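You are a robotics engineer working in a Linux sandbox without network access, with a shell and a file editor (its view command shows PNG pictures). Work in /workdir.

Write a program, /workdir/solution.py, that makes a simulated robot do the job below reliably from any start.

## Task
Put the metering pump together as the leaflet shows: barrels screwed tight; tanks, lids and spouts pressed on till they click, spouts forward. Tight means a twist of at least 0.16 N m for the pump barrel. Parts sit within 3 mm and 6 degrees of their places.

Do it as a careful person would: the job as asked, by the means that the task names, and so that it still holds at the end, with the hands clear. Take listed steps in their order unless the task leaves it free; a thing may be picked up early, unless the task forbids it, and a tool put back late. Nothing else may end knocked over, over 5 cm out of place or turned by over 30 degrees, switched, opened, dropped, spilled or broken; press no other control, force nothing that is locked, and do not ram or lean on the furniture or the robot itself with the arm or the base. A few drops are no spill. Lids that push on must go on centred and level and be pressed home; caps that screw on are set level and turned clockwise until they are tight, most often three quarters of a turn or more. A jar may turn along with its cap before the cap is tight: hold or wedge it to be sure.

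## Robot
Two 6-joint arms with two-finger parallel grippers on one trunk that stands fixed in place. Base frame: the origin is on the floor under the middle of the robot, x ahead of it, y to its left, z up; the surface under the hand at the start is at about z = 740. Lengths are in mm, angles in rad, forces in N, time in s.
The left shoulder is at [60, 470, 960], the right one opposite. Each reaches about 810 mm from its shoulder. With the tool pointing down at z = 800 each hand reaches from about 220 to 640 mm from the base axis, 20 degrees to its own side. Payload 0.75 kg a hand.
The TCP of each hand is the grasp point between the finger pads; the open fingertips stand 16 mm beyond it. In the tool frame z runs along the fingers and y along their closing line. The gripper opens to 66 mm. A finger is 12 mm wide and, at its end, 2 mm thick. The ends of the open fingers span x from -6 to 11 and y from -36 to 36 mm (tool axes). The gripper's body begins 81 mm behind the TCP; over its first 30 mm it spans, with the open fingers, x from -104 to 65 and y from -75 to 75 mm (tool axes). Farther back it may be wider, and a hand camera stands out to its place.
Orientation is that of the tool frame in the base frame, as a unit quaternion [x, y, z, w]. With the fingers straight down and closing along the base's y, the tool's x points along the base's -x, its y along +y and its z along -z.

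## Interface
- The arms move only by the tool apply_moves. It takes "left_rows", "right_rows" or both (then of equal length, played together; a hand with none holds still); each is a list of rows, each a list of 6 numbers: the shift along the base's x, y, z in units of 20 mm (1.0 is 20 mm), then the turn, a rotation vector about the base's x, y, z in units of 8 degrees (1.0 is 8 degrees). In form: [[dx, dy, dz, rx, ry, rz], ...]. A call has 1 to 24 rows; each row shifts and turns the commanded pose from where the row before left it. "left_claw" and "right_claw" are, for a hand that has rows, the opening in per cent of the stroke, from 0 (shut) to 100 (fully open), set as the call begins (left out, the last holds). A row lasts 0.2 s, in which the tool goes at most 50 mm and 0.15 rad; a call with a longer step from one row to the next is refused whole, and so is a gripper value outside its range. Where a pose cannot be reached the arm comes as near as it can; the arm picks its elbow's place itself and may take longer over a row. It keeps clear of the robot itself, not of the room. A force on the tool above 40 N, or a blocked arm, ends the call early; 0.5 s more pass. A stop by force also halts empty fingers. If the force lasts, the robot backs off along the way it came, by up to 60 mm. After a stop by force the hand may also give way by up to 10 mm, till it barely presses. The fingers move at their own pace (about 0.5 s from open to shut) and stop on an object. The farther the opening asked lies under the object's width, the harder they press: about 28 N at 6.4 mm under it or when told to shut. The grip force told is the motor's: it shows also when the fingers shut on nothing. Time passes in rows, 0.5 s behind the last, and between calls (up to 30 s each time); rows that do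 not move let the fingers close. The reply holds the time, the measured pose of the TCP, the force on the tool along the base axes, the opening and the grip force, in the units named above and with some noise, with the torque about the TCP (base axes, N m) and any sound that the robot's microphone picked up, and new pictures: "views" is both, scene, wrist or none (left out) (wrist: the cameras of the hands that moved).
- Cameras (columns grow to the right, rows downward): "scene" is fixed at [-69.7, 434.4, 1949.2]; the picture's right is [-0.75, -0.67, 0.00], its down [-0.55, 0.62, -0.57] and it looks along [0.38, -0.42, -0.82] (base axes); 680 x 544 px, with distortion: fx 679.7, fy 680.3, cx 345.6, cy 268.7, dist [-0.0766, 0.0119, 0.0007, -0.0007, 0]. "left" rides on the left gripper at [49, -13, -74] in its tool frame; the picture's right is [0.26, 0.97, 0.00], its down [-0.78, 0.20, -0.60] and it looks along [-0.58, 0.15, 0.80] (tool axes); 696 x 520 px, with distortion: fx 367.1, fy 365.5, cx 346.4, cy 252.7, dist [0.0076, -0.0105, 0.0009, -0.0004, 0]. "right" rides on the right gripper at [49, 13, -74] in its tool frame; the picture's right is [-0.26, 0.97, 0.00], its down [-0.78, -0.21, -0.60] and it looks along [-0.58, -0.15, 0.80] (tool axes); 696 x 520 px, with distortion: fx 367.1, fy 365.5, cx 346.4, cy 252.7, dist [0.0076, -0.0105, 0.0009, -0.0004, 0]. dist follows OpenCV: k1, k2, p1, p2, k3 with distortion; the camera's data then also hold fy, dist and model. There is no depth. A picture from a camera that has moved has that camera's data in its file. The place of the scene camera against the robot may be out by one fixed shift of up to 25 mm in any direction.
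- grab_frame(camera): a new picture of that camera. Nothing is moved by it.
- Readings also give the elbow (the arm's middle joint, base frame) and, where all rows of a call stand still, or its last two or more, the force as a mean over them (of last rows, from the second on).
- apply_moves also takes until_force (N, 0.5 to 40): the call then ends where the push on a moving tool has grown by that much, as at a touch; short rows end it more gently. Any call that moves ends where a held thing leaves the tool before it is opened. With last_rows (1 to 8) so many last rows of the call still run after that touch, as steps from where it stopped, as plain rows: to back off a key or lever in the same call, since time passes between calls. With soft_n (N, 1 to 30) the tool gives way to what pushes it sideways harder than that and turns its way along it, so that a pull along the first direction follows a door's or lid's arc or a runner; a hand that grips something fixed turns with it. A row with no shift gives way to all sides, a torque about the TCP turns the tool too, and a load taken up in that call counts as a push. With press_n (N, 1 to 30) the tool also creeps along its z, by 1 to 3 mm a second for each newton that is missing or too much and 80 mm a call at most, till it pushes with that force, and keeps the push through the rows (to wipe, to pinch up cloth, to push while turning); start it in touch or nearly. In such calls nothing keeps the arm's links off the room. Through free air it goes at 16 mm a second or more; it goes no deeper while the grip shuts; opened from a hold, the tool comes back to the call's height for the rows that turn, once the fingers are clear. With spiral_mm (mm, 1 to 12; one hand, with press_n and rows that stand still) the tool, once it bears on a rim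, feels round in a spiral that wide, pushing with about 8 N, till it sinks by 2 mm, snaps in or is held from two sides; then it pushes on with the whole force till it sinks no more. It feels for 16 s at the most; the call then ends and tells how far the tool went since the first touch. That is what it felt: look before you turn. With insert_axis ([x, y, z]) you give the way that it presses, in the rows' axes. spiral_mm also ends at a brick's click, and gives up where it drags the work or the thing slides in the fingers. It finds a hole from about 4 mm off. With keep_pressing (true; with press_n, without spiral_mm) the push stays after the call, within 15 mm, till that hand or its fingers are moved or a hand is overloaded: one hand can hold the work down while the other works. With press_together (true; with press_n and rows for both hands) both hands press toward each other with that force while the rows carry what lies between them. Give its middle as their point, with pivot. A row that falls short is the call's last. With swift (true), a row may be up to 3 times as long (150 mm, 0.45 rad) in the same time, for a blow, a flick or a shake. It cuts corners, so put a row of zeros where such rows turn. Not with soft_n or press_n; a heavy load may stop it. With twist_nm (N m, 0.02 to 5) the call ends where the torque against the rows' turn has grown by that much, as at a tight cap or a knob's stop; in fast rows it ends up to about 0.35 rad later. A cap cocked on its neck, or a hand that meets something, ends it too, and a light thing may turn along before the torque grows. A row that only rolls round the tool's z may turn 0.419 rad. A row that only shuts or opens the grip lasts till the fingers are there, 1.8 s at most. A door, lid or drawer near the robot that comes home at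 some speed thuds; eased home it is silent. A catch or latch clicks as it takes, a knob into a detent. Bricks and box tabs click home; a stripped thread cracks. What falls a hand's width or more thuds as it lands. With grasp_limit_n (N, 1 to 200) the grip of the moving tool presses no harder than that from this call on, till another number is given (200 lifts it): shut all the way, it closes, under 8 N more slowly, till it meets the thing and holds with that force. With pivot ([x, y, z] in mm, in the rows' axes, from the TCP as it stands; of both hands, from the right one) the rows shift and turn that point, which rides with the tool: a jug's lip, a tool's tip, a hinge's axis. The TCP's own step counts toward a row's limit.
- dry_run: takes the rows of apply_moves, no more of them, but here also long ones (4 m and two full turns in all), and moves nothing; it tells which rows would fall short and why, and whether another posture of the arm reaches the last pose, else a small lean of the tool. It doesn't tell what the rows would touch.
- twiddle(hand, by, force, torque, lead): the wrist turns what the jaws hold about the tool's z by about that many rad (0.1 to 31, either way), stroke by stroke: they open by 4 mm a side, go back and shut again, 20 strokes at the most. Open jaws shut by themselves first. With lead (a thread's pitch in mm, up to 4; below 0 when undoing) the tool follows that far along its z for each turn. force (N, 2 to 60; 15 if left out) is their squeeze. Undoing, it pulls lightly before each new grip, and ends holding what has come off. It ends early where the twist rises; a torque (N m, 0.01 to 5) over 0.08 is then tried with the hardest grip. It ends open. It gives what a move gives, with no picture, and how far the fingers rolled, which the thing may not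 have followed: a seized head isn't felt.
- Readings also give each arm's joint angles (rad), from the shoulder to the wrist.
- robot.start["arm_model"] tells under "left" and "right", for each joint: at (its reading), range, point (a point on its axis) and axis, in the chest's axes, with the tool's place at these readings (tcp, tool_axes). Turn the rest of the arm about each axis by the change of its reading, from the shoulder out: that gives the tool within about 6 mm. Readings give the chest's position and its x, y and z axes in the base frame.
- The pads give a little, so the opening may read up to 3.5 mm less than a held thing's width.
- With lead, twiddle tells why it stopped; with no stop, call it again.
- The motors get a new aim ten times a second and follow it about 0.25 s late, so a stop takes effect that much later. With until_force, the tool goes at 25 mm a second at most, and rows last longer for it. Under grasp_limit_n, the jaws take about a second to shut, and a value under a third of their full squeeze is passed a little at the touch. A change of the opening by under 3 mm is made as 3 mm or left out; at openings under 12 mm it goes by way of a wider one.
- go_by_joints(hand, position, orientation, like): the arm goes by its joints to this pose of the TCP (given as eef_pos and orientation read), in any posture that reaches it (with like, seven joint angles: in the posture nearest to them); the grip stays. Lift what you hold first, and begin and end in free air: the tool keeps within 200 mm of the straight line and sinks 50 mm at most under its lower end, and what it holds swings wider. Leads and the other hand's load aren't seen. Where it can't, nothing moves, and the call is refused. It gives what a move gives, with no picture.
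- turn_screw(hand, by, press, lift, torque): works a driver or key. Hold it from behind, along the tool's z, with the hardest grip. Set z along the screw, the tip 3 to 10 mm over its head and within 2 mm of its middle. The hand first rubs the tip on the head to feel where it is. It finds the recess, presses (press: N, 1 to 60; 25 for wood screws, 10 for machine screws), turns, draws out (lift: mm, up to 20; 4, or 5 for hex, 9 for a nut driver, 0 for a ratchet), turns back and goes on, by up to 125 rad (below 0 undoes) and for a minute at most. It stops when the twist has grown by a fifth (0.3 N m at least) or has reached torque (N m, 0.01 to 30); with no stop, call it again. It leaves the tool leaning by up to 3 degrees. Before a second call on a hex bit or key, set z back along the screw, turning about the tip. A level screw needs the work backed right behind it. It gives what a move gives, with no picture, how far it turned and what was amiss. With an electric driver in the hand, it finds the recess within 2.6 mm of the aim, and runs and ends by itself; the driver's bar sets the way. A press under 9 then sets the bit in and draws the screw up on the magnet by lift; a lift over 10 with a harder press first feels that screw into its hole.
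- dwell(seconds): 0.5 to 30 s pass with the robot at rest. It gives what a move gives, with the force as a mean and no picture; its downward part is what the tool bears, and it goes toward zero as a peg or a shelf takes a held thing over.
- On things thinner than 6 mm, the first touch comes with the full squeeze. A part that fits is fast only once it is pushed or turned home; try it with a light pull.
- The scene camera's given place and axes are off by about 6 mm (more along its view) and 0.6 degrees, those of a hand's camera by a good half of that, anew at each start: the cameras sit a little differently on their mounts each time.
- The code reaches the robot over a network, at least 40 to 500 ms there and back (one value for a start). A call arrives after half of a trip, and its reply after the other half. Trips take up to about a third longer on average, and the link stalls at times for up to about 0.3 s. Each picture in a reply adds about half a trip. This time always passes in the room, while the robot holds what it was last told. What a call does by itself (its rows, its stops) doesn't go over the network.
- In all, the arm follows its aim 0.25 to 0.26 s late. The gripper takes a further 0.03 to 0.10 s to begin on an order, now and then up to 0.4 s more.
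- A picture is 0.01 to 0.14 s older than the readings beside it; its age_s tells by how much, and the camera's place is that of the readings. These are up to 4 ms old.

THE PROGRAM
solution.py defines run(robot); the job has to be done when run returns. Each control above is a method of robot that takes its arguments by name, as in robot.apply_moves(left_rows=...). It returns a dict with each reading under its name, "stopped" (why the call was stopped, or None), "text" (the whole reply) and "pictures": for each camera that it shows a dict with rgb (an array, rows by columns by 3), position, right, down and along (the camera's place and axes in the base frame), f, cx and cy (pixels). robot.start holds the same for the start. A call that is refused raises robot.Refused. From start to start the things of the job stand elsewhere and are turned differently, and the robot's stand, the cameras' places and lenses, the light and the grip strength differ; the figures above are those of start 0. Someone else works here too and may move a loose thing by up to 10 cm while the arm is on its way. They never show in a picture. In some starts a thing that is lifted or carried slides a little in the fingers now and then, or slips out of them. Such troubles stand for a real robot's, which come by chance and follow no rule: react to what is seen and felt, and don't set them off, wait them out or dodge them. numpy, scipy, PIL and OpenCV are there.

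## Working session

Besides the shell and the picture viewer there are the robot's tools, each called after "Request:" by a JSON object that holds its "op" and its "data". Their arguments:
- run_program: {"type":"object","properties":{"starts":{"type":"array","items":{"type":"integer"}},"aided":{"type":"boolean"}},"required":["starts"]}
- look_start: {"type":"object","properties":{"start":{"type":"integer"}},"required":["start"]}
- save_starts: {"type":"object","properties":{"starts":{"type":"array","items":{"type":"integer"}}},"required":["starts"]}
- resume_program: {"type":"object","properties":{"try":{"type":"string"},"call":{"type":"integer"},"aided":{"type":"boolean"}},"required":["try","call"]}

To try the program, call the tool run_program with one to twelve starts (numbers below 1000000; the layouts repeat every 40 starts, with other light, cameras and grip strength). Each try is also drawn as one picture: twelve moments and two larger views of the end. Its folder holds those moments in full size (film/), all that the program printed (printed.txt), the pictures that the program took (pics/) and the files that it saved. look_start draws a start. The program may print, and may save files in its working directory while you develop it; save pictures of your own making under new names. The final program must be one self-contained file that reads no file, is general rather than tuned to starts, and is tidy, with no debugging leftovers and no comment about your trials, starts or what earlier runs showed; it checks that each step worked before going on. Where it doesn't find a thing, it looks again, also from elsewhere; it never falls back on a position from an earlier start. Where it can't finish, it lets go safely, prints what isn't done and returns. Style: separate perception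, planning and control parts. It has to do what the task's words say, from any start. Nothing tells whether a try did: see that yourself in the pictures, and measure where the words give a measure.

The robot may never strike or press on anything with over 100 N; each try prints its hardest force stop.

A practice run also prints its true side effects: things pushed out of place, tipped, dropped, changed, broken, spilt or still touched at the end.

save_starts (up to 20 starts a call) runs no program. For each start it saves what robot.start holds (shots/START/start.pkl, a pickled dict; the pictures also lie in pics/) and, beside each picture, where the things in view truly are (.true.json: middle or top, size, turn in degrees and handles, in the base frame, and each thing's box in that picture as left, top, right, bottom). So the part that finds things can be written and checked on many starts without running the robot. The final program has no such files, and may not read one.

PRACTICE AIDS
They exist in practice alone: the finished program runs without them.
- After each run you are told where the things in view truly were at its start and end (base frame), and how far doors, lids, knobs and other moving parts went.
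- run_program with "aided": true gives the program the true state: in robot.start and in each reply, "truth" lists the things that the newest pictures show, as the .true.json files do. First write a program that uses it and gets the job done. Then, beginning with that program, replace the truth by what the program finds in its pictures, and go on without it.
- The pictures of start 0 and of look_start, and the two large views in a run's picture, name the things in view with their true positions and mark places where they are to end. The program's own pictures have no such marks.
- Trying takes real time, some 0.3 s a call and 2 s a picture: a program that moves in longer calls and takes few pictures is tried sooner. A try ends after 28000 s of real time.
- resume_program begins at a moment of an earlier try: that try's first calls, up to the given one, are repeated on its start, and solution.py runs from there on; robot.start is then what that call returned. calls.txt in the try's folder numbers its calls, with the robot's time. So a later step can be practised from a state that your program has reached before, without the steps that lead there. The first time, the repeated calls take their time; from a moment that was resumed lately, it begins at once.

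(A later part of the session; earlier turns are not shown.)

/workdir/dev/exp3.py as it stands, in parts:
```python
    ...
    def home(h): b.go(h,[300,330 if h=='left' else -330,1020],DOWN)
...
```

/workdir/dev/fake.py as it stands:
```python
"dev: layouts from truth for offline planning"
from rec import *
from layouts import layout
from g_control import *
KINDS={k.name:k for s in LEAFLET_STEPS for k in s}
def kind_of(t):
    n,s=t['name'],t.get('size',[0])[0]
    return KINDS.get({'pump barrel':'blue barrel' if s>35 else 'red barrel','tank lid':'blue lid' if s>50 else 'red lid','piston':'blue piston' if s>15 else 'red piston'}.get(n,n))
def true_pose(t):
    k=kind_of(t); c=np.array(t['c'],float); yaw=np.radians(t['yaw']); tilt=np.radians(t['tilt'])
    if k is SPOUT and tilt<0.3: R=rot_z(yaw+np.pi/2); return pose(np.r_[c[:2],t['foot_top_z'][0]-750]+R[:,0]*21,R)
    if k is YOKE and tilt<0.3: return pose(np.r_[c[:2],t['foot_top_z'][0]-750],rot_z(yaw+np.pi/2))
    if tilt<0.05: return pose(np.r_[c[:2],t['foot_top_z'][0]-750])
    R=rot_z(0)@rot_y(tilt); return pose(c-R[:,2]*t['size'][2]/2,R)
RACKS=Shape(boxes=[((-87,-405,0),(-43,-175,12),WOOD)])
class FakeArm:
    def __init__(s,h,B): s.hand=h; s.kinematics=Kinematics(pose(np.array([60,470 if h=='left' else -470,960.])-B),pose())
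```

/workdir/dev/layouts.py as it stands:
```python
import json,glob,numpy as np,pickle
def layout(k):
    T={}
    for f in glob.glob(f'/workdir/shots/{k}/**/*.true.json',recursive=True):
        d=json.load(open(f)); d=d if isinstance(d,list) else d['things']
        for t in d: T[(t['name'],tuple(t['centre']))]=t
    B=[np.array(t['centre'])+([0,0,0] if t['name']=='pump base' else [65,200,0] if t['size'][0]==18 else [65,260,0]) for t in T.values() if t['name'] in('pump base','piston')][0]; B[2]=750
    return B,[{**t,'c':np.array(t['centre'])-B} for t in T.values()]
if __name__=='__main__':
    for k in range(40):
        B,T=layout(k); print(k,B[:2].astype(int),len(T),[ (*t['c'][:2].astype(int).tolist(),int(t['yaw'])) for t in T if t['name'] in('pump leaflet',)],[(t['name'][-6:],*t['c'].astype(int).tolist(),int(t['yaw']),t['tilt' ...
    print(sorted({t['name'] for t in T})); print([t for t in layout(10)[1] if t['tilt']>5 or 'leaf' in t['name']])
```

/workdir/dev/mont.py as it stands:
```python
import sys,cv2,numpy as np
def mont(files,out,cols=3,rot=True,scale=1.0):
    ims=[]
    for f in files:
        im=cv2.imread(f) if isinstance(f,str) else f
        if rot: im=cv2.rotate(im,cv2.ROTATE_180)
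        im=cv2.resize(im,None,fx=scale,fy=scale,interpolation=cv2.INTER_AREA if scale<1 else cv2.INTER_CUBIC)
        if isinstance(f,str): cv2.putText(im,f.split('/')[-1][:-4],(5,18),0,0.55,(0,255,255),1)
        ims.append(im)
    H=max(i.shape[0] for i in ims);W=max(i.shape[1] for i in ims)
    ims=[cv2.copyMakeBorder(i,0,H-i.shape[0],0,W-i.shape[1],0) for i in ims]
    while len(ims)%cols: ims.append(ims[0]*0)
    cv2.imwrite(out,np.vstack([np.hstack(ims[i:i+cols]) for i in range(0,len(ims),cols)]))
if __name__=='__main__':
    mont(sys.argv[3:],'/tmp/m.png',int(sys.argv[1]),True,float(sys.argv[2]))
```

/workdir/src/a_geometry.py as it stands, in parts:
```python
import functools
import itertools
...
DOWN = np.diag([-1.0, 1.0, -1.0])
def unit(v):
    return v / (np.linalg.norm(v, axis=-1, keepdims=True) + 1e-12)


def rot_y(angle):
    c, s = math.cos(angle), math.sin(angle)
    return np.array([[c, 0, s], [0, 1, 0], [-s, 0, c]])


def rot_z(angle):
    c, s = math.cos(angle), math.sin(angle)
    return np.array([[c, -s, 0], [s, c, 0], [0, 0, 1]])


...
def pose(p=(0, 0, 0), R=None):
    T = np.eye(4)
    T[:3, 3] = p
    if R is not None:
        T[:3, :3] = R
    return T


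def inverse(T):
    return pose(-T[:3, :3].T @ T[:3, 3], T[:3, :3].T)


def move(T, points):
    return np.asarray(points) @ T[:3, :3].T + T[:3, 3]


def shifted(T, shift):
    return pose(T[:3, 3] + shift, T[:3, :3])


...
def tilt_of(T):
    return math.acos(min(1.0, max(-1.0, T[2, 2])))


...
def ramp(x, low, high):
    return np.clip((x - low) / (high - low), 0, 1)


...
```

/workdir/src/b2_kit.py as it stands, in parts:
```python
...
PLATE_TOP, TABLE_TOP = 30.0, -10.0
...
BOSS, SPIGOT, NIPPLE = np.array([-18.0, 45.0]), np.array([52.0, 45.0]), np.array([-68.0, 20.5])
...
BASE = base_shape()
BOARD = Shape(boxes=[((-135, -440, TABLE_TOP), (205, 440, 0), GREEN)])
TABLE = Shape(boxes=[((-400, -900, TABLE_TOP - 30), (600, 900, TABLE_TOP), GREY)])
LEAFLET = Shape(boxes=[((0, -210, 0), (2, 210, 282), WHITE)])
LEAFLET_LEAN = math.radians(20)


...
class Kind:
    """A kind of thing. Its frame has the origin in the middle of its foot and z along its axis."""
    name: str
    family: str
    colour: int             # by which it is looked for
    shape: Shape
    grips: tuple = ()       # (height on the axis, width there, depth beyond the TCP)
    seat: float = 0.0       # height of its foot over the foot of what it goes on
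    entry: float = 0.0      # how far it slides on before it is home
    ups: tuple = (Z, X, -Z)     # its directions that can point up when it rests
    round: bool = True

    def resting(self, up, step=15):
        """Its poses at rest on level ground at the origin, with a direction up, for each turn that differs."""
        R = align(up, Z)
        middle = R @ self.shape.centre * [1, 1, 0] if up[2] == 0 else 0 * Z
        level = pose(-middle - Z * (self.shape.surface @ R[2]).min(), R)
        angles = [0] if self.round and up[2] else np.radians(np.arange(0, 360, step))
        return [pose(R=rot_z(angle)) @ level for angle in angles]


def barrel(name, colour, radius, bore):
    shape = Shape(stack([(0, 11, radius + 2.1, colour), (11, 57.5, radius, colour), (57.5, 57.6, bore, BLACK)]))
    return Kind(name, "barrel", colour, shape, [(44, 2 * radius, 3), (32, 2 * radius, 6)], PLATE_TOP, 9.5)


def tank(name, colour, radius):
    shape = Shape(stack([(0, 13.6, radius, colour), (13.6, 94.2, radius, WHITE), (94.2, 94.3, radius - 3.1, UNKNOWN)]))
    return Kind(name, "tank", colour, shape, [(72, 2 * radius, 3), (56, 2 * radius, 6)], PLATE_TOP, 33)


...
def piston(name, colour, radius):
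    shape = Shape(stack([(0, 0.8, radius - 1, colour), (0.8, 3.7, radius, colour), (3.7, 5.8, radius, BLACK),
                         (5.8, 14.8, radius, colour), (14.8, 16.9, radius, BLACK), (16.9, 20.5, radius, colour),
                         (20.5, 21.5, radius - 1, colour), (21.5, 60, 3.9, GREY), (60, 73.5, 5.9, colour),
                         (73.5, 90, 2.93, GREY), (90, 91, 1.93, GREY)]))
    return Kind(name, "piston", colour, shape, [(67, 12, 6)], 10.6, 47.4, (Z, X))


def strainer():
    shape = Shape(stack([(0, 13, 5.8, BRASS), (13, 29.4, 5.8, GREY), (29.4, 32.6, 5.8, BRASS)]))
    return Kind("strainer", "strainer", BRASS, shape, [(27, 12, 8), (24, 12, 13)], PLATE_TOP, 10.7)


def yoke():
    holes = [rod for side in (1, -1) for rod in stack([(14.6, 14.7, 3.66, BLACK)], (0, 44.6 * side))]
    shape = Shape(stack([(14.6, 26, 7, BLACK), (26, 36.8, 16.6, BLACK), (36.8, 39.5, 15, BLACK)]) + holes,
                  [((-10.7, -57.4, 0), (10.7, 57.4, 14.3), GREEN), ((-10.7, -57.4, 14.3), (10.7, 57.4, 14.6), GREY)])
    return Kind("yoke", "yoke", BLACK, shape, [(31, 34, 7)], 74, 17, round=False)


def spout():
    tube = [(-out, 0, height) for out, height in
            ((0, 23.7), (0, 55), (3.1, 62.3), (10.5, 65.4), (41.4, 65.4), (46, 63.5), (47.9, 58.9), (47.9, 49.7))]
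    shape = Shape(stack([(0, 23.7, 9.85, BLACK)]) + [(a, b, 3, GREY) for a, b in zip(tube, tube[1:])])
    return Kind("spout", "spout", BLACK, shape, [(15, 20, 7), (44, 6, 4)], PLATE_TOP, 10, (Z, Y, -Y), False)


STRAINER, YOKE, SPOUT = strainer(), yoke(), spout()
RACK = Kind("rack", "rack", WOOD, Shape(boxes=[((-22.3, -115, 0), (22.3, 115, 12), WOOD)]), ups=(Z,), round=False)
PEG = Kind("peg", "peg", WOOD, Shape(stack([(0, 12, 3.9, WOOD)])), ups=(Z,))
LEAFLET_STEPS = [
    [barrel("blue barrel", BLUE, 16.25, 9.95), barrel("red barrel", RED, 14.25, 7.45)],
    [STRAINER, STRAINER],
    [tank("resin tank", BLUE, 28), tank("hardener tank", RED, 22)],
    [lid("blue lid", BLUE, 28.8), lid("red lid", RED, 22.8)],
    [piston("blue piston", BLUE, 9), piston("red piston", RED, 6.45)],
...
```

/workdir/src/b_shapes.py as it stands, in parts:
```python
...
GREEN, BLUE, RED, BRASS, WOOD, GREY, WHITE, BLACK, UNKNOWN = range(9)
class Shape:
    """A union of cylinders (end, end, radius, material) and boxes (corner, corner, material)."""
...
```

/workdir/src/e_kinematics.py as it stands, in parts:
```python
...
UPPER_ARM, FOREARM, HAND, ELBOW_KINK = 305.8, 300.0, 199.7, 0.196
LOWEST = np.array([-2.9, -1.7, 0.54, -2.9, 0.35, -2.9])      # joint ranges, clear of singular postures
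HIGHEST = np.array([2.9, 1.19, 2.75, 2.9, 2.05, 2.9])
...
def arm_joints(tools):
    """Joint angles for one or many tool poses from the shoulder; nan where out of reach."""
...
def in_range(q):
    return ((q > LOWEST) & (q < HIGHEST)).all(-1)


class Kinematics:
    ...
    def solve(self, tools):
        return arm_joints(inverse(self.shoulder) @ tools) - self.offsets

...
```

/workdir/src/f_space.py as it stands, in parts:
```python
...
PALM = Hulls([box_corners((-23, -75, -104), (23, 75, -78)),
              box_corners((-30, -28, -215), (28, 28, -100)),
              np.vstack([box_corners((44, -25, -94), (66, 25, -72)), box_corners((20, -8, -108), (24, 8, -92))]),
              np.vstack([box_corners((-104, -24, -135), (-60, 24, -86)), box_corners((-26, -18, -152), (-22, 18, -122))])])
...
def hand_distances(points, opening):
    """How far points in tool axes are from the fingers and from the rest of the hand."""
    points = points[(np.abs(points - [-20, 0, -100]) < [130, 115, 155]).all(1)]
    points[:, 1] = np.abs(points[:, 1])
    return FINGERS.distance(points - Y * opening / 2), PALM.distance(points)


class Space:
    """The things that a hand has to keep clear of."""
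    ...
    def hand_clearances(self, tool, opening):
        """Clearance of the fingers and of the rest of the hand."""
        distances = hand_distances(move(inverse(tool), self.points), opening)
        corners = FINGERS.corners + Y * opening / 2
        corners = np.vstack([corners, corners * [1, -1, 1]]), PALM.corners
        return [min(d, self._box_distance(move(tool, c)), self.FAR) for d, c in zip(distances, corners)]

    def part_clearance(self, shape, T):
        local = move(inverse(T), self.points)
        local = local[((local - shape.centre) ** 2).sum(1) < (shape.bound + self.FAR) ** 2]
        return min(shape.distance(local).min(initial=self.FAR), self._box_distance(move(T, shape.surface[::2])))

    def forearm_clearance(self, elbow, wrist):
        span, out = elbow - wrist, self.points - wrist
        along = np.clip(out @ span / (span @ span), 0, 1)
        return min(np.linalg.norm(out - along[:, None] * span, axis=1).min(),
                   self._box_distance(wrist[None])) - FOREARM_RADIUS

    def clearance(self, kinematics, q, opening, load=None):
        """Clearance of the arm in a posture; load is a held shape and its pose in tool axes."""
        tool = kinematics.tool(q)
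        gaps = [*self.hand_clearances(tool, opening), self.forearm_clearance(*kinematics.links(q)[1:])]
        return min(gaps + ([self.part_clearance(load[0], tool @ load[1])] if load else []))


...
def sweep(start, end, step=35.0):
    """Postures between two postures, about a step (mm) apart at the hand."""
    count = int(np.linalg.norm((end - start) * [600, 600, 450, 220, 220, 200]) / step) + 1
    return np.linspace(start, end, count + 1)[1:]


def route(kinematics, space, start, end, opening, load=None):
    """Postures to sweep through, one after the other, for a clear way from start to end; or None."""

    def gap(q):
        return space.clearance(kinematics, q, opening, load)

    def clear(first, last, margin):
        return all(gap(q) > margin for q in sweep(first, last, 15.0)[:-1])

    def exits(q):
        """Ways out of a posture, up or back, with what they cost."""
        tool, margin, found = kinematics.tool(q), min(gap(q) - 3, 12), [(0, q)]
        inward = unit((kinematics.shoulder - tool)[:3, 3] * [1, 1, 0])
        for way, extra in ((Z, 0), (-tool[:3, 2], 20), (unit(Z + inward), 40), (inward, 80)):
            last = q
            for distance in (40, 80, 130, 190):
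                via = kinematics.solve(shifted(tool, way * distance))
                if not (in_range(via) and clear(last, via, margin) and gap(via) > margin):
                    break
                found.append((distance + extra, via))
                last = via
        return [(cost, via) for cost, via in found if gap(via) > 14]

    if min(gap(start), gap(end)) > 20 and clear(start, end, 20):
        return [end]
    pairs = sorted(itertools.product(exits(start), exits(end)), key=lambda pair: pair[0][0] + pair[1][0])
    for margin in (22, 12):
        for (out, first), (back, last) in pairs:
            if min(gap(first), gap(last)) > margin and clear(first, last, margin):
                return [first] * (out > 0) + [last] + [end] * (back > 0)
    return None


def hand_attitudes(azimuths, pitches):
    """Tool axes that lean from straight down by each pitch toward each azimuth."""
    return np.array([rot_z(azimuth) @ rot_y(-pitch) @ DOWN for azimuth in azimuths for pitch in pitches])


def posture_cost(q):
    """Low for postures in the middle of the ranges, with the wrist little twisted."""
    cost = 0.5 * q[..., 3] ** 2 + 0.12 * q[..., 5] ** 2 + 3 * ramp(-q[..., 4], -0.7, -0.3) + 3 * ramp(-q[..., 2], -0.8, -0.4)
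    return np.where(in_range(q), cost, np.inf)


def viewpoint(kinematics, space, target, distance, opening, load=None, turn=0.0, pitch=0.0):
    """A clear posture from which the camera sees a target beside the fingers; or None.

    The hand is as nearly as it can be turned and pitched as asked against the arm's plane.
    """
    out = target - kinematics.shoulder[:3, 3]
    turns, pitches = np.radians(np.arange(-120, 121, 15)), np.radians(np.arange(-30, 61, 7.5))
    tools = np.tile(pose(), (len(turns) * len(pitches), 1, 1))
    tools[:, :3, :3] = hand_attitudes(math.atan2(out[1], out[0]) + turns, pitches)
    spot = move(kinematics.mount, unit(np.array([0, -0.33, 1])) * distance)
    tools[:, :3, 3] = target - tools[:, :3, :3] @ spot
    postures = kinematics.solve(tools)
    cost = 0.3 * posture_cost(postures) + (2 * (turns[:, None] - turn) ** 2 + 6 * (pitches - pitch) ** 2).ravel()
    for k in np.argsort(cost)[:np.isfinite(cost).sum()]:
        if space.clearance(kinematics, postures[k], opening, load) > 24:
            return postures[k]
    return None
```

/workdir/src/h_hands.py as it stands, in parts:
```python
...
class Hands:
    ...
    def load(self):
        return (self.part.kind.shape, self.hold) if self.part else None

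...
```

```bash
cd /workdir && python - <<'E'
def sub(f,a,b):
    s=open(f).read(); assert a in s,(f,a); open(f,'w').write(s.replace(a,b))
# ---- kit
f='src/b2_kit.py'
sub(f,'''    entry: float = 0.0      # how far it slides on before it is home
''','''    entry: float = 0.0      # how far over its seat it meets the rim of its socket
    catch: float = 0.0      # how far over its seat the thread or the catch stops it
''')
sub(f,'PLATE_TOP, 9.5)','PLATE_TOP, 9.5, 4.7)')
sub(f,'PLATE_TOP, 33)','PLATE_TOP, 10.7, 1)')
sub(f,'89, 6)','89, 6, 3)')
sub(f,'10.6, 47.4, (Z, X))','10.6, 47.4, ups=(Z, X))')
sub(f,'PLATE_TOP, 10, (Z, Y, -Y), False)','PLATE_TOP, 10, 1.5, (Z, Y, -Y), False)')
sub(f,'''STRAINER, YOKE, SPOUT = strainer(), yoke(), spout()
''','''STRAINER, YOKE, SPOUT = strainer(), yoke(), spout()
THREAD_PITCH = 1.5
CLICKING = ("tank", "lid", "spout")
''')
sub(f,'LEAFLET_LEAN = math.radians(20)','LEAFLET_LEAN = math.radians(20)\nHEADROOM = 95.0     # no loose part stands higher')
# ---- space
f='src/f_space.py'
sub(f,'''    def clearance(self, kinematics, q, opening, load=None):
        """Clearance of the arm in a posture; load is a held shape and its pose in tool axes."""
        tool = kinematics.tool(q)
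        gaps = [*self.hand_clearances(tool, opening), self.forearm_clearance(*kinematics.links(q)[1:])]
        return min(gaps + ([self.part_clearance(load[0], tool @ load[1])] if load else []))
''','''    def clearance(self, kinematics, q, opening, load=None, floor=-np.inf):
        """Clearance of the arm in a posture, also over a floor; load is a held shape and its pose in tool axes."""
        tool = kinematics.tool(q)
        outermost = [PALM.corners, [(0, side * opening / 2, 16) for side in (1, -1)]]
        gaps = [*self.hand_clearances(tool, opening), self.forearm_clearance(*kinematics.links(q)[1:])]
        if load:
            outermost.append(move(load[1], load[0].surface[::4]))
            gaps.append(self.part_clearance(load[0], tool @ load[1]))
        return min(*gaps, move(tool, np.vstack(outermost))[:, 2].min() - floor)

    def lift(self, shape, T, least):
        """How far straight up a shape has to go to be clear."""
        return next((up for up in np.arange(least, 70, 4) if self.part_clearance(shape, shifted(T, Z * up)) > 8), least)
''')
s=open(f).read(); a=s.index('def route('); b=s.index('def hand_attitudes')
s=s[:a]+'''def route(kinematics, space, start, end, opening, load=None):
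    """Postures to sweep through for a clear way from start to end, over all loose parts if it can be; or None."""

    def gap(q, floor=-np.inf):
        return space.clearance(kinematics, q, opening, load, floor)

    def clear(first, last, margin, floor=-np.inf):
        return all(gap(q, floor) > margin for q in sweep(first, last, 15.0)[:-1])

    def exits(q):
        """Ways out of a posture, up or back, with what they cost."""
        tool, margin, found = kinematics.tool(q), min(gap(q) - 3, 12), [(0, q)]
        inward = unit((kinematics.shoulder - tool)[:3, 3] * [1, 1, 0])
        for way, extra in ((Z, 0), (-tool[:3, 2], 20), (unit(Z + inward / 2), 30), (unit(Z + inward), 40), (inward, 80)):
            last = q
            for distance in (40, 80, 120, 160, 210):
                via = kinematics.solve(shifted(tool, way * distance))
                if not (in_range(via) and clear(last, via, margin) and gap(via) > margin):
                    break
                found.append((distance + extra, via))
                last = via
        return found

    if min(gap(start, HEADROOM), gap(end, HEADROOM)) > 20 and clear(start, end, 20, HEADROOM):
        return [end]
    ends = exits(start), exits(end)
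    for margin, floor in ((20, HEADROOM), (20, -np.inf), (11, -np.inf)):
        pairs = itertools.product(*([way for way in ways if gap(way[1], floor) > margin] for ways in ends))
        for (out, first), (back, last) in sorted(pairs, key=lambda pair: pair[0][0] + pair[1][0])[:150]:
            if clear(first, last, margin, floor):
                return [first] * (out > 0) + [last] + [end] * (back > 0)
    return None


'''+s[b:]
s=s.replace('if space.clearance(kinematics, postures[k], opening, load) > 24:','if space.clearance(kinematics, postures[k], opening, load, HEADROOM) > 24:')
open(f,'w').write(s)
E
cat > src/c2_world.py <<'E'
from c_vision import *
# =============================================================================================
# What is known of the table
# =============================================================================================


@dataclass(eq=False)
class Part:
    kind: Kind
    pose: np.ndarray = None     # None while it is in a hand or has not been found
    side: int = None            # where on the pump it has been mounted: 1 left, -1 right, 0 middle
    last: np.ndarray = None     # where it was when it went missing

    @property
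    def body(self):
        return self.kind.shape, self.pose

    @property
    def centre(self):
        return move(self.pose, self.kind.shape.centre)

    @property
    def mounted(self):
        return self.side is not None

    def lose(self):
        self.last, self.pose, self.side = self.centre, None, None


class World:
    """Poses are in the frame that the pump base had when it was first seen."""

    def __init__(self):
        self.base = pose()
        self.leaflet = (LEAFLET_ROOM, pose([205, 0, TABLE_TOP], rot_y(LEAFLET_LEAN)))
        self.parts = [Part(kind) for step in LEAFLET_STEPS for kind in step]
        self.holders = []       # the rack and the pegs

    def bodies(self, *without):
        placed = [part.body for part in self.parts + self.holders if part.pose is not None and part not in without]
        return [(BASE, self.base), (BOARD, pose()), (TABLE, pose()), self.leaflet] + placed

    def move_base(self, T):
        for part in self.parts:
            if part.mounted:
                part.pose = T @ inverse(self.base) @ part.pose
        self.base = T

    def note_peg(self, part):
        """A spout that stands on the board has a peg in it."""
        if part.kind is SPOUT and tilt_of(part.pose) < 0.1 and abs(part.pose[2, 3]) < 4:
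            self.holders = [holder for holder in self.holders if np.linalg.norm((holder.pose - part.pose)[:3, 3]) > 15]
            self.holders.append(Part(PEG, pose(part.pose[:3, 3])))

    def supports(self, kind, side):
        """The mounted parts that a part goes on; none for one that goes on the base."""
        below = {"lid": "tank", "piston": "barrel", "yoke": "piston"}.get(kind.family)
        return [part for part in self.parts if part.mounted and part.kind.family == below and side in (0, part.side)]

    def seat(self, kind, side):
        """The pose in which a part is home."""
        supports = self.supports(kind, side)
        if not supports:
            socket = {"barrel": BOSS, "spout": NIPPLE}.get(kind.family, SPIGOT)
            return self.base @ pose([*socket * [1, side], kind.seat])
        mouths = [move(part.pose, Z * (kind.seat + kind.entry)) for part in supports]
        across = (mouths[0] - mouths[1]) * supports[0].side if len(mouths) > 1 else self.base[:3, 1]
        return pose(np.mean(mouths, 0) - Z * kind.entry, rot_z(math.atan2(-across[0], across[1])))

    def open_steps(self):
        """The parts that are still missing on the pump, step by step of the leaflet, as (kind, side)."""
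        done = [(part.kind, part.side) for part in self.parts]
        steps = [[task for task in zip(step, (1, -1) if len(step) > 1 else (0,)) if task not in done]
                 for step in LEAFLET_STEPS]
        return [step for step in steps if step]
E
python - <<'E'
def sub(f,a,b):
    s=open(f).read(); assert a in s,(f,a); open(f,'w').write(s.replace(a,b))
sub('/workdir/src/b2_kit.py','LEAFLET_LEAN =','LEAFLET_ROOM = Shape(boxes=[((0, -450, 0), (2, 450, 282), UNKNOWN)])     # stands in till it is found\nLEAFLET_LEAN =')
E
cat > src/f2_plan.py <<'E'
from f_space import *
# =============================================================================================
# Planning: grasps and transfers
# =============================================================================================

FULL_OPENING, PAD_MIDDLE = 66.0, 2.5
TURNS = np.array([pose(R=rot_z(angle)) for angle in np.radians(np.arange(0, 360, 15))])


@dataclass(eq=False)
class Grasp:
    tool: np.ndarray        # in the part's frame
    pads: np.ndarray        # where they press, in tool axes
    width: float
    opening: float          # of the fingers on their way to and from the part
    back: float             # how far the open hand has to draw back to be clear of the part
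    cost: float

    def standoff(self, tool):
        return tool @ pose(-Z * self.back)


@dataclass(eq=False)
class Station:
    """Where a part can be taken or left, in any of some poses that are as good as one another."""
    poses: np.ndarray
    lift: float             # how far straight up the part has to go from there
    swing: float = 0.0      # how far clockwise the hand has to be able to turn it there
    cost: float = 0.0
    peg: Part = None

    def stages(self, part_poses, grasp_tools):
        """The tool's poses while it holds the part here."""
        tools = part_poses @ grasp_tools
        turns = np.linspace(0, -self.swing, 4)[1:] if self.swing else []
        return [tools, pose(Z * self.lift) @ tools] + [part_poses @ pose(R=rot_z(a)) @ grasp_tools for a in turns]


def same_poses(kind, T):
    """The poses that cannot be told from one."""
    return T @ (TURNS if kind.round else TURNS[::12] if kind is YOKE else TURNS[:1])


def seat_station(world, space, kind, side):
    seat = world.seat(kind, side)
    return Station(same_poses(kind, seat), space.lift(kind.shape, seat, kind.entry + 9),
                   math.radians(75) * (kind.family == "barrel"))


def rest_stations(world, space, kind, upright):
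    """Where a part can be left for a new grasp: on a peg, or on the free board, also lying if it is not upright."""
    stations = []
    if kind is SPOUT:
        spouts = [part.pose[:3, 3] for part in world.parts if part.kind is SPOUT and part.pose is not None]
        for peg in world.holders:
            if peg.kind is PEG and all(np.linalg.norm(peg.pose[:3, 3] - at) > 15 for at in spouts):
                stations += [Station((peg.pose @ turn)[None], 24, cost=3, peg=peg) for turn in TURNS[::2]]
    attitudes = [] if kind is SPOUT else kind.resting(Z, 30 if kind.round else 20)[:9]
    spots = [(x, y, attitudes) for x in range(-105, 180, 35) for y in range(-280, 281, 35)]
    if not upright:
        spots += [(x, y, kind.resting(kind.ups[1], 30)) for x in range(-70, 150, 70) for y in range(-315, 316, 70)]
    for x, y, attitudes in spots:
        for T in (shifted(attitude, [x, y, 0]) for attitude in attitudes):
            if (np.abs(move(T, kind.shape.surface)[:, :2] - [35, 0]) < [160, 430]).all():
                stations.append(Station(same_poses(kind, T), 20, cost=2 + (tilt_of(T) > 1 or kind.family == "piston")))
    return [station for station in stations
            if space.part_clearance(kind.shape, shifted(station.poses[0], Z * (30 if station.peg else 14))) > 13.5]


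def way_back(points, width):
    """An opening, and a distance to draw back, that free the hand from a part's points; or None."""
    for opening in np.minimum(width + np.array([14, 22, 30]), FULL_OPENING):
        for back in range(0, 130, 10):
            gap = min(hand_distances(points + Z * back, opening))
            if gap > 18:
                return opening, back
            if gap < 3.5:
                break
    return None


@functools.cache
def grasps_of(kind):
    """Ways to take a part, with the fingers closing across its axis. The camera sees best from below."""
    azimuths = [0] if kind.round else np.radians(np.arange(0, 360, 15))
    pitches = np.radians(np.arange(-170, 181, 10) if kind.round else [-45, -30, -15, 0, 15, 30, 40, 50, 60, 75, 90, 110])
    grasps = []
    for rank, (height, width, depth) in enumerate(kind.grips):
        pads = np.array([PAD_MIDDLE, 0, depth])
        for attitude in hand_attitudes(azimuths, pitches):
            tool = pose(Z * height - attitude @ pads, attitude)
            points = move(inverse(tool), kind.shape.surface)
            fingers, palm = hand_distances(points, width)
            if fingers > -0.8 and palm > 6 and (way := way_back(points, width)):
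                pitch = math.atan2(-attitude[2, 0], -attitude[2, 2])
                grasps.append(Grasp(tool, pads, width, *way, 0.5 * rank + pitch ** 2 + 1.5 * min(max(-pitch, 0), 0.6)))
    return grasps


def reach_costs(kinematics, station, grasps):
    """For each grasp and each pose of the station, how awkward it is to reach (inf if it cannot be)."""
    stages = station.stages(station.poses[None], np.array([grasp.tool for grasp in grasps])[:, None])
    stages.append(stages[0] @ np.array([pose(-Z * grasp.back) for grasp in grasps])[:, None])
    postures = kinematics.solve(np.array(stages))
    lowest = (stages[0][..., 2, :3] @ PALM.corners.T).min(-1) + stages[0][..., 2, 3]
    steady = (np.abs(postures - postures[0]) < 1.2 + station.swing).all((0, 3))
    costs = np.full((len(grasps), len(TURNS)), np.inf)
    costs[:, :len(station.poses)] = np.where(steady & (lowest > TABLE_TOP), posture_cost(postures).max(0), np.inf)
    return costs


def crowding_cost(kinematics, space, tools, opening):
    """How tight it is for the hand in some poses (inf if it would touch)."""
    cost = 0.0
    for tool in tools:
        fingers, palm = space.hand_clearances(tool, opening)
        if fingers < 2 or palm < 7 or space.forearm_clearance(*kinematics.links(kinematics.solve(tool))[1:]) < 10:
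            return np.inf
        cost = max(cost, ramp(-fingers, -8, 0) + 2 * ramp(-palm, -20, -5))
    return cost


@dataclass
class Visit:
    """An arm with a grasp at a station."""
    arm: object
    grasp: Grasp
    station: Station
    pose: np.ndarray        # of the part

    @property
    def tool(self):
        return self.pose @ self.grasp.tool


@dataclass
class Leg:
    take: Visit
    leave: Visit
    cost: float             # of the whole way to the seat


class Transfer:
    """Finds how to bring a part to its seat, setting it down on the way where one grasp will not do."""

    def __init__(self, arms, kind, space, held=None):
        self.space, self.kind, self.held = space, kind, held
        self.grasps = {arm: grasps_of(kind) + ([held[1]] if held and held[0] is arm else []) for arm in arms}
        self.holds = [(arm, grasp) for arm in arms for grasp in self.grasps[arm]]
        self.grasp_costs = np.array([grasp.cost for _, grasp in self.holds])
        self.stations, self.costs, self.best, self.checked = [], [], [], set()

    def plan(self, start, seat, find_rests):
        """The first leg of the part's best way, or None."""
        self._add([start, seat])
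        if self.held:
            self.best[0][:] = [0 if hold == self.held else np.inf for hold in self.holds]
        best = None
        for stops in range(3):
            if best and best.cost < 4.5 * stops:
                break
            if stops == 1:
                self._add(find_rests())
            while (chain := self._cheapest_chain(stops, best.cost if best else np.inf)):
                cost, links = chain
                if all(self._confirm(*link) for link in links[bool(self.held):]):
                    best = Leg(self._visit(*links[0]), self._visit(*links[1]), cost)
                    break
        return best

    def _add(self, stations):
        for station in stations:
            self.stations.append(station)
            self.costs.append(np.vstack([reach_costs(arm.kinematics, station, grasps) for arm, grasps in self.grasps.items()]))
            self.best.append(self.costs[-1].min(1))

    def _cheapest_chain(self, stops, limit):
        """Its cost as far as it is known, and pairs of indices (station, hold) for each taking and leaving."""
        rests = np.array(self.best[2:]).reshape(-1, len(self.holds))
        if stops and not len(rests):
            return None
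        to_go, levels = self.best[1] + self.grasp_costs, []
        for _ in range(stops):
            leave = rests + to_go
            arrive = rests + (leave.min(1) + [station.cost for station in self.stations[2:]])[:, None]
            levels.insert(0, (arrive, leave))
            to_go = arrive.min(0) + self.grasp_costs
        hold = (self.best[0] + to_go).argmin()
        cost, links = self.best[0][hold] + to_go[hold], [(0, hold)]
        for arrive, leave in levels:
            rest = arrive[:, hold].argmin()
            links += [(rest + 2, hold), (rest + 2, hold := leave[rest].argmin())]
        return (cost, links + [(1, hold)]) if cost < limit else None

    def _visit(self, station, hold):
        return Visit(*self.holds[hold], self.stations[station], self.stations[station].poses[self.costs[station][hold].argmin()])

    def _confirm(self, station, hold):
        """Adds the cost of crowding to a visit; true once the cheapest way to make it has been checked."""
        costs = self.costs[station][hold]
        if (station, hold, costs.argmin()) in self.checked:
            return True
        self.checked.add((station, hold, costs.argmin()))
        visit = self._visit(station, hold)
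        tools = visit.station.stages(visit.pose, visit.grasp.tool) + [visit.grasp.standoff(visit.tool)]
        costs[costs.argmin()] += crowding_cost(visit.arm.kinematics, self.space, tools, visit.grasp.opening)
        self.best[station][hold] = costs.min()
        return False


def plan_leg(arms, world, part, side, held=None):
    """The next leg for a part that lies somewhere or is held by (arm, grasp), with the station of its seat."""
    kind, space = part.kind, Space(world.bodies(part))
    now = held[0].tool @ inverse(held[1].tool) if held else part.pose
    start, seat = Station(same_poses(kind, now), space.lift(kind.shape, now, 25)), seat_station(world, space, kind, side)
    others = copy.copy(world)
    others.parts = [other for other in world.parts if other is not part]
    leg = Transfer(arms, kind, space, held).plan(start, seat, lambda: rest_stations(others, space, kind, tilt_of(now) < 0.7))
    return leg, seat
E
sed -i 's/^import functools/import copy\nimport functools/' src/a_geometry.py
cat > dev/t_plan.py <<'E'
from fake import *
def true_world(T):
    W=World()
    for t in T:
        k=kind_of(t)
        if not k: continue
        P=true_pose(t); free=[p for p in W.parts if p.kind is k and p.pose is None]
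        if free and not any(p.pose is not None and np.linalg.norm(p.pose[:3,3]-P[:3,3])<5 for p in W.parts): free[0].pose=P; W.note_peg(free[0])
    W.holders+=[Part(RACK,pose([-66,-290,0])),Part(PEG,pose([-51,300,0])),Part(PEG,pose([-51,370,0]))]
    leaf=[t for t in T if 'leaflet' in t['name']]
    if leaf: R=rot_z(np.radians(leaf[0]['yaw']+90)); W.leaflet=(LEAFLET,pose(leaf[0]['c']*[1,1,0]-R[:,0]*52-10*Z,R@rot_y(LEAFLET_LEAN)))
    else: W.leaflet=(LEAFLET,pose([260,0,-10],rot_y(LEAFLET_LEAN)))
    return W
if __name__=='__main__':
  for k in map(int,sys.argv[1:]):
    B,T=layout(k); arms=[FakeArm(h,B) for h in('left','right')]; W=true_world(T); print('==',k,B[:2].astype(int),end=' ')
    while steps:=W.open_steps():
        step=sorted(steps[0],key=lambda t:t[1]*(1 if t[0] is SPOUT or B[1]>=0 else -1)); kind,side=step[0]; t0=time.time(); txt=''
        P=[p for p in W.parts if p.kind is kind and not p.mounted]; K=[p for p in P if p.pose is not None]
        if not K: p=P[0]; txt='?'
        for n in range(4*bool(K)):
            legs=[(p,*plan_leg(arms,W,p,side)) for p in K]; legs=[l for l in legs if l[1]]
            if not legs: p=K[0]; txt+=f'FAIL{p.pose[:3,3].astype(int)}'; break
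            p,leg,seat=min(legs,key=lambda l:l[1].cost); a,b=leg.take,leg.leave; G=a.grasp.tool; arm=a.arm; kin=arm.kinematics
            txt+=f"{arm.hand[0]}{np.degrees(np.arctan2(-G[2,0],-G[2,2])):.0f}"+('t' if a.grasp.width==6 else '')
            sp=Space(W.bodies()); q=kin.solve(a.grasp.standoff(a.tool))
            if route(kin,sp,arm.parked,q,a.grasp.opening) is None: txt+='!in'
            p.pose=None; sp=Space(W.bodies())
            if route(kin,sp,kin.solve(shifted(a.tool,Z*a.station.lift)),kin.solve(shifted(b.tool,Z*b.station.lift)),a.grasp.width,(kind.shape,inverse(G))) is None: txt+='!carry'
            p.pose=b.pose; sp=Space(W.bodies())
            if route(kin,sp,kin.solve(a.grasp.standoff(b.tool)),arm.parked,a.grasp.opening) is None: txt+='!out'
            if b.station is seat: break
            txt+='>'; K=[p]
        p.pose=W.seat(kind,side); p.side=side
        print(f"{kind.family[:2]}{'+' if side>0 else '-'}{txt}"+(f"({time.time()-t0:.0f}s)" if time.time()-t0>6 else ''),end=' ',flush=True)
    print()
E
python - <<'E'
def sub(f,a,b):
    s=open(f).read(); assert a in s,(f,a); open(f,'w').write(s.replace(a,b))
sub('/workdir/dev/fake.py',"np.array([60,470 if h=='left' else -470,960.])-B),pose())","np.array([60,470 if h=='left' else -470,960.])-B),pose()); o=rot_z(0.3 if h=='left' else -0.3); s.parked=arm_joints(pose(o@[330,0,130],o@DOWN))")
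E
cd dev; export OMP_NUM_THREADS=1; (timeout 550 python -u t_plan.py $(seq 0 2 18) > /tmp/p0.txt 2>&1 & timeout 550 python -u t_plan.py $(seq 1 2 19) > /tmp/p1.txt 2>&1; wait); cat /tmp/p0.txt /tmp/p1.txt
```

```text
== 0 [ 435 -100] ba+l30 ba-r-0 st+r20 st-r-0 ta+r20 ta-r-0 li+l40 li-r-0 pi+r-0 pi-r-0 yo-l40 sp-l40 sp+l15t>l30 
== 2 [435  50] ba-r10 ba+l-0 st-r20 st+r-10>l20 ta-r30 ta+l20 li-r30 li+l10 pi-r10 pi+r30 yo-l-0 sp-l15t sp+l-0t 
== 4 [435 100] ba-r30 ba+FAIL[222 192   8] st-r30 st+r-0>l10 ta-r40 ta+l-0 li-r50 li+l-0 pi-r30 pi+l30 yo-l-0 sp-l15t sp+l-0t 
== 6 [485 -50] ba+l20 ba-r-0 st+r30 st-FAIL[ 207 -211   -4] ta+l30 ta-r20 li+l30 li-r20 pi+r20 pi-r-0 yo-l30 sp-l40 sp+l15t 
== 8 [585 -50] ba+FAIL[140 197   0] ba-r50>r20 st+FAIL[   1 -191    0](7s) st-r40 ta+l60 ta-r40 li+l50 li-r40 pi+r40 pi-r20 yo-l50 sp-l50 sp+l50t>l30 
== 10 [ 435 -100] ba+r20 ba-r120>r50(6s) st+r10 st-r-0 ta+l40 ta-r120>r50 li+l40 li-r-0 pi+r-0 pi-r-0 yo-l40 sp-l40 sp+l40t 
== 12 [435  50] ba-r30 ba+l-0 st-r20 st+r-0>l20 ta-r30 ta+l20 li-r30 li+l10 pi-r10 pi+r30 yo-l-0 sp-l15t sp+l15t 
== 14 [485 -50] ba+FAIL[204 172   0] ba-r20 st+r-30 st-r10 ta+l30 ta-r20 li+l30 li-r20 pi+r20 pi-r-0 yo-l30 sp-l40 sp+l15t 
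== 16 [435 100] ba-r30 ba+l-0 st-r30 st+r-0>l10 ta-r40 ta+l-0 li-r40 li+l-0 pi-r30 pi+l30 yo-l-0 sp-l15t sp+l-0t 
== 18 [ 435 -100] ba+l30 ba-r-0 st+r10 st-r-0 ta+l40 ta-r-0 li+l40 li-r-0 pi+r-0 pi-r-0 yo-l40 sp-l-0>l40 sp+l-45t 
== 1 [ 435 -100] ba+l30 ba-r10 st+r10 st-r-0 ta+l40 ta-r-0 li+l40 li-r-0 pi+r-0 pi-r-0 yo-l40 sp-l-0>l40 sp+l-0>l30 
== 3 [485  50] ba-r20 ba+l-0 st-r30 st+r10>l20 ta-r30 ta+l20 li-r30 li+l20 pi-r20 pi+r40 yo-l15 sp-l15t sp+l15t>l15t 
== 5 [385 150] ba-l30 ba+l-0 st-l20 st+r-0>l-0 ta-r40 ta+l-0 li-r40 li+l-0 pi-l20 pi+l10 yo-l-0 sp-l15t sp+l-0t 
== 7 [485   0] ba-r10 ba+l10 st-r20 st+r-0>l30 ta-r30 ta+l30 li-r30 li+l30 pi-r10 pi+r30 yo-l30 sp-l30t sp+l15t 
== 9 [535 -50] ba+l30 ba-r30 st+r30>l40 st-r20 ta+l40 ta-r30 li+l40 li-r30 pi+r30 pi-r10 yo-l40 sp-l40 sp+l-0>l30 
== 11 [ 435 -100] ba+l30 ba-r110>r60 st+r10 st-r-0 ta+l40 ta-r-0 li+l40 li-r-0 pi+r-0 pi-r-0 yo-l40 sp-r30t sp+l-0>r30t 
== 13 [435   0] ba-FAIL[ 224 -195    5] ba+l-0 st-r10 st+r40 ta-r20 ta+l20 li-r20 li+l20 pi-r-0 pi+r20 yo-l15 sp-l15t sp+l15t 
== 15 [435 -50] ba+l10 ba-r-0 st+r20 st-r10 ta+l30 ta-r10 li+l30 li-r10 pi+r10 pi-r-0 yo-l30 sp-l30t sp+l15t 
== 17 [ 385 -150] ba+r-0 ba-r-0 st+r-0 st-r-0 ta+l40 ta-r-0 li+l40 li-r-10 pi+r-0 pi-r-0 yo-l40 sp-l-0t>r30t sp+l30 
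== 19 [435 100] ba-r20 ba+l-0 st-r30 st+r10>l10 ta-l20 ta+l-0 li-r40 li+l-0 pi-r30 pi+l30 yo-l-0 sp-l15t sp+l-0>l15t 
```

```bash
cd /workdir/dev; export OMP_NUM_THREADS=1; (timeout 280 python -u t_plan.py $(seq 20 2 38) > /tmp/p0.txt 2>&1 & timeout 280 python -u t_plan.py $(seq 21 2 39) > /tmp/p1.txt 2>&1; wait); cat /tmp/p0.txt /tmp/p1.txt | cut -c1-200
cat > t_plan2.py <<'E'
from t_plan import *
for k,name,side in ((4,'blue barrel',1),(6,'strainer',-1),(8,'blue barrel',1),(8,'strainer',1),(13,'red barrel',-1),(14,'blue barrel',1)):
    B,T=layout(k); arms=[FakeArm(h,B) for h in('left','right')]; W=true_world(T); kind=KINDS[name]
    p=max([p for p in W.parts if p.kind is kind],key=lambda p:tilt_of(p.pose)); sp=Space(W.bodies(p)); print('==',k,name,p.centre,'leaflet',W.leaflet[1][:2,3])
    def show(tag,st):
        tr=Transfer(arms,kind,sp); tr._add([st]); out=[]
        for h,(arm,g) in enumerate(tr.holds):
            if np.isfinite(tr.best[0][h]):
                while np.isfinite(tr.best[0][h]) and not tr._confirm(0,h): pass
                if g.tool[2,3]>0 or 1: out.append(f"{arm.hand[0]}{np.degrees(np.arctan2(-g.tool[2,0],-g.tool[2,2])):.0f}{'' if np.isfinite(tr.best[0][h]) else 'x'}")
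        print('  ',tag,' '.join(sorted(set(out))))
    show('start',Station(same_poses(kind,p.pose),25)); show('seat',seat_station(W,sp,kind,side))
E
timeout 200 python -u t_plan2.py
```

```text
== 20 [485 -50] ba+r20 ba-r-0 st+r-30 st-r10 ta+l30 ta-r20 li+l30 li-r20 pi+r20 pi-r-0 yo-l40 sp-l50t sp+l15t 
== 22 [535 -50] ba+l30 ba-r10 st+r30>l40 st-r20 ta+l40 ta-r30 li+l40 li-r30 pi+r30 pi-r10 yo-l50 sp-l40 sp+l30 
== 24 [385 150] ba-l30 ba+l-0 st-r30 st+r-0>l-0 ta-r40 ta+l-0 li-r40 li+l-0 pi-l20 pi+l10 yo-l-0 sp-l15t sp+l15t 
== 26 [435 100] ba-r30 ba+FAIL[226 188   7] st-r30 st+r-10>l10 ta-r40 ta+l-0 li-r40 li+l-0 pi-r30 pi+l30 yo-l-0 sp-l15t sp+l15t 
== 28 [435 100] ba-r30 ba+l10 st-r30 st+r-0>l10 ta-r40 ta+l-0 li-r40 li+l-0 pi-r30 pi+l30 yo-l-0 sp-l15t sp+l-0t 
== 30 [485  50] ba-r20 ba+l-0 st-r30 st+r40>l20 ta-r30 ta+l20 li-r30 li+l20 pi-r20 pi+r40 yo-l15 sp-l15t sp+l15t>l15t 
== 32 [435 100] ba-r30 ba+l-0 st-r30 st+r10>l10 ta-r40 ta+l-0 li-r40 li+l-0 pi-r30 pi+l30 yo-l-0 sp-l15t sp+l-0t 
== 34 [435 -50] ba+l10 ba-r10 st+r20 st-r-0 ta+l30 ta-r10 li+l30 li-r10 pi+r10 pi-r-0 yo-l30 sp-l-30t sp+l15t 
== 36 [485 -50] ba+l20 ba-r-0 st+r-30 st-r10 ta+l30 ta-r30 li+l30 li-r20 pi+r20 pi-r-0 yo-l30 sp-l40t sp+l30t>l15t 
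== 38 [ 435 -100] ba+l30 ba-FAIL[ 225 -234    5] st+r10 st-r20 ta+l40 ta-r-0 li+l40 li-r-0 pi+r-0 pi-r-0 yo-l40 sp-l-0t>l40 sp+l15t>l30 
== 21 [485   0] ba-r10 ba+l10 st-r20 st+r-10>l30 ta-r30 ta+l30 li-r30 li+l30 pi-r10 pi+r30 yo-l30 sp-l15t sp+l15t>l15t 
== 23 [485  50] ba-r20 ba+l-0 st-r30 st+r50>l20 ta-r30 ta+l20 li-r30 li+l20 pi-r20 pi+r40 yo-l15 sp-l15t sp+l15t>l15t 
== 25 [ 435 -100] ba+l30 ba-r-0 st+r10 st-r-0 ta+l40 ta-r-0 li+l40 li-r10 pi+r-0 pi-r-0 yo-l40 sp-l-0>l40 sp+l-0>l30 
== 27 [435 100] ba-r30 ba+l-0 st-l10 st+r-0>l10 ta-r40 ta+l10 li-r40 li+l-0 pi-r30 pi+l30 yo-l-0 sp-l15t sp+l15t 
== 29 [485 -50] ba+l20 ba-r20 st+r30 st-r10 ta+l30 ta-r20 li+l30 li-r20 pi+r20 pi-r-0 yo-l30 sp-l40 sp+l-15t>l15t 
== 31 [485  50] ba-r40 ba+l-0 st-r30 st+r-0>l20 ta-r30 ta+l20 li-r30 li+l20 pi-r20 pi+r40 yo-l15 sp-l15t sp+l-0>l15t 
== 33 [485   0] ba-r10 ba+FAIL[198 170   0] st-r20 st+r-0>l30 ta-r30 ta+l30 li-r30 li+l30 pi-r10 pi+r30 yo-l30 sp-l15t sp+l15t 
== 35 [435 100] ba-l20 ba+l-0 st-r30 st+r-0>l10 ta-r40 ta+l10 li-r40 li+l-0 pi-r30 pi+l30 yo-l-0 sp-l15t sp+l15t 
== 37 [435 100] ba-r30 ba+l10 st-r30 st+l30 ta-l30 ta+l-0 li-r40 li+l-0 pi-r30 pi+l30 yo-l-0 sp-l15t sp+l-0t 
== 39 [ 435 -100] ba+l20 ba-r-0 st+r10 st-r-0 ta+r20 ta-r-0 li+l40 li-r10 pi+r-0 pi-r-0 yo-l40 sp-l40 sp+l-45t 
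== 4 blue barrel [250.8  192.     7.01] leaflet [260.   0.]
   start l-110x l-120x l-130x l110x l120x l130x l140x l150x
   seat l-0 l-10 l-20 l-30 l-40 l-50 l-50x l-60x l-70x l10 l20 l30 l40 l50 l60 l70x
== 6 strainer [ 223.3  -211.     -4.03] leaflet [260.   0.]
   start r-120x r-130x r120x r130x r140x
   seat l-50x l-60x l50 l60x l70x l80x r-10 r-20 r-30 r-40 r-50 r-60 r10 r20 r30 r40 r50 r60 r70 r80 r80x r90x
== 8 blue barrel [140.  197.   28.8] leaflet [260.   0.]
   start 
   seat 
== 8 strainer [   1.03 -191.     16.3 ] leaflet [260.   0.]
   start r-0 r-10 r-20 r-30 r-40x r-50x r10 r20 r30 r40 r50 r60x r70x
   seat l-50 l-60x l50 l60x l70x l80x r-60x r60 r70x r80x
== 13 red barrel [ 252.8  -195.      4.99] leaflet [260.   0.]
   start r-120x r-130x r120x r130x r140x r150x
   seat l20 l30 l40 r-0 r-10 r-20 r-30 r-50 r-60x r10 r20 r30 r50 r60
== 14 blue barrel [204.  172.   28.8] leaflet [260.   0.]
   start l-40x l-50x l-60x l40x l50x l60x l70x l80x
   seat l20 l30 l40 r20 r30
```

```bash
cd /workdir && python - <<'E'
def sub(f,a,b):
    s=open(f).read(); assert a in s,(f,a); open(f,'w').write(s.replace(a,b))
sub('src/e_kinematics.py','[-2.9, -1.7, 0.54, -2.9, 0.35, -2.9]','[-2.9, -1.7, 0.46, -2.9, 0.26, -2.9]')
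sub('src/f_space.py','3 * ramp(-q[..., 4], -0.7, -0.3) + 3 * ramp(-q[..., 2], -0.8, -0.4)','3 * ramp(-q[..., 4], -0.7, -0.2) ** 2 + 3 * ramp(-q[..., 2], -0.85, -0.4) ** 2')
sub('src/f2_plan.py','''    pitches = np.radians(np.arange(-170, 181, 10) if kind.round else [-45, -30, -15, 0, 15, 30, 40, 50, 60, 75, 90, 110])
''','''    pitches = np.radians([*range(-170, 181, 10), 35, 45, 55] if kind.round else [-45, -30, -15, 0, 15, 25, 35, 42, 50, 60, 75, 90, 110])
''')
sub('src/f2_plan.py','math.radians(75)','math.radians(45)')
sub('dev/t_plan.py','pose([260,0,-10]','pose([max([240]+[p.centre[0]+75 for p in W.parts if p.pose is not None and abs(p.centre[1])<260]),0,-10]')
E
grep -l leaflet -r shots/*/pics/*.true.json shots/*/*.true.json 2>/dev/null | wc -l; cd dev; export OMP_NUM_THREADS=1; (timeout 280 python -u t_plan.py 4 6 8 26 9 > /tmp/p0.txt 2>&1 & timeout 280 python -u t_plan.py 13 14 33 38 10 17 > /tmp/p1.txt 2>&1; wait); cat /tmp/p0.txt /tmp/p1.txt | cut -c1-200
```

```text
9
== 4 [435 100] ba-r20 ba+l120>l50 st-r30 st+r-0>l-0 ta-r35 ta+l-0 li-r45 li+l-0 pi-r20 pi+l20 yo-l-0 sp-l15t sp+l15t 
== 6 [485 -50] ba+l20 ba-r-0 st+r30 st-FAIL[ 207 -211   -4] ta+l30 ta-r20 li+l30 li-r20 pi+r20 pi-r-0 yo-l35 sp-l35 sp+l25t 
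== 8 [585 -50] ba+FAIL[140 197   0] ba-r50 st+FAIL[   1 -191    0](8s) st-r35 ta+l50 ta-r35 li+l50 li-r35 pi+r35 pi-r20 yo-l50 sp-l50 sp+l50t>l-45t 
== 26 [435 100] ba-r20 ba+l120>l45(6s) st-r30 st+r-10>l-0 ta-r35 ta+l-0 li-r35 li+l-0 pi-r20 pi+l20 yo-l-0 sp-l15t sp+l15t 
== 9 [535 -50] ba+l30 ba-r30 st+r30>l40 st-r20 ta+l40 ta-r30 li+l40 li-r30 pi+r30 pi-r10 yo-l42 sp-l35 sp+l25t 
== 13 [435   0] ba-r130>r55 ba+l-0 st-r10 st+r35 ta-r20 ta+l20 li-r20 li+l10 pi-r-0 pi+r20 yo-l15 sp-l15t sp+l15t 
== 14 [485 -50] ba+FAIL[204 172   0] ba-r20 st+r-30 st-r10 ta+l30 ta-r20 li+l30 li-r20 pi+r20 pi-r-0 yo-l35 sp-l35 sp+l15t 
== 33 [485   0] ba-r10 ba+FAIL[198 170   0] st-r20 st+r-0>l30 ta-r20 ta+l20 li-r20 li+l20 pi-r10 pi+r30 yo-l25 sp-l15t sp+l15t 
== 38 [ 435 -100] ba+l20 ba-r110>r55 st+r10 st-r20 ta+l35 ta-r-0 li+l35 li-r-0 pi+r-0 pi-r-0 yo-l35 sp-l-0t>l42 sp+l-0t>l-30t 
== 10 [ 435 -100] ba+r20 ba-r120>r50 st+r10 st-r-0 ta+l35 ta-r120>r45 li+l35 li-r-0 pi+r-0 pi-r-0 yo-l35 sp-l42 sp+l35t 
== 17 [ 385 -150] ba+r-0 ba-r-0 st+r-0 st-r-0 ta+l35 ta-r-0 li+l35 li-r-0 pi+r-0 pi-r-0 yo-l42 sp-r50 sp+l-0t>r25t 
```

```bash
cd /workdir/dev; python - <<'E'
from layouts import *
import cv2,glob
from mont import mont
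for k in range(40):
    B,T=layout(k); L=[t for t in T if 'leaflet' in t['name']]
    if L: print(k,L[0]['c'],L[0]['yaw'],end=' | ')
ims=[cv2.imread(glob.glob(f'/workdir/shots/{k}/**/*scene*.png',recursive=True)[0]) for k in (14,33,8,6)]
mont(ims,'/tmp/m.png',2,False,1.0)
E
```

```text
5 [329. -87. 123.] -88.0 | 17 [342.  78. 123.] -95.0 | 18 [365. -82. 123.] -79.0 | 
```

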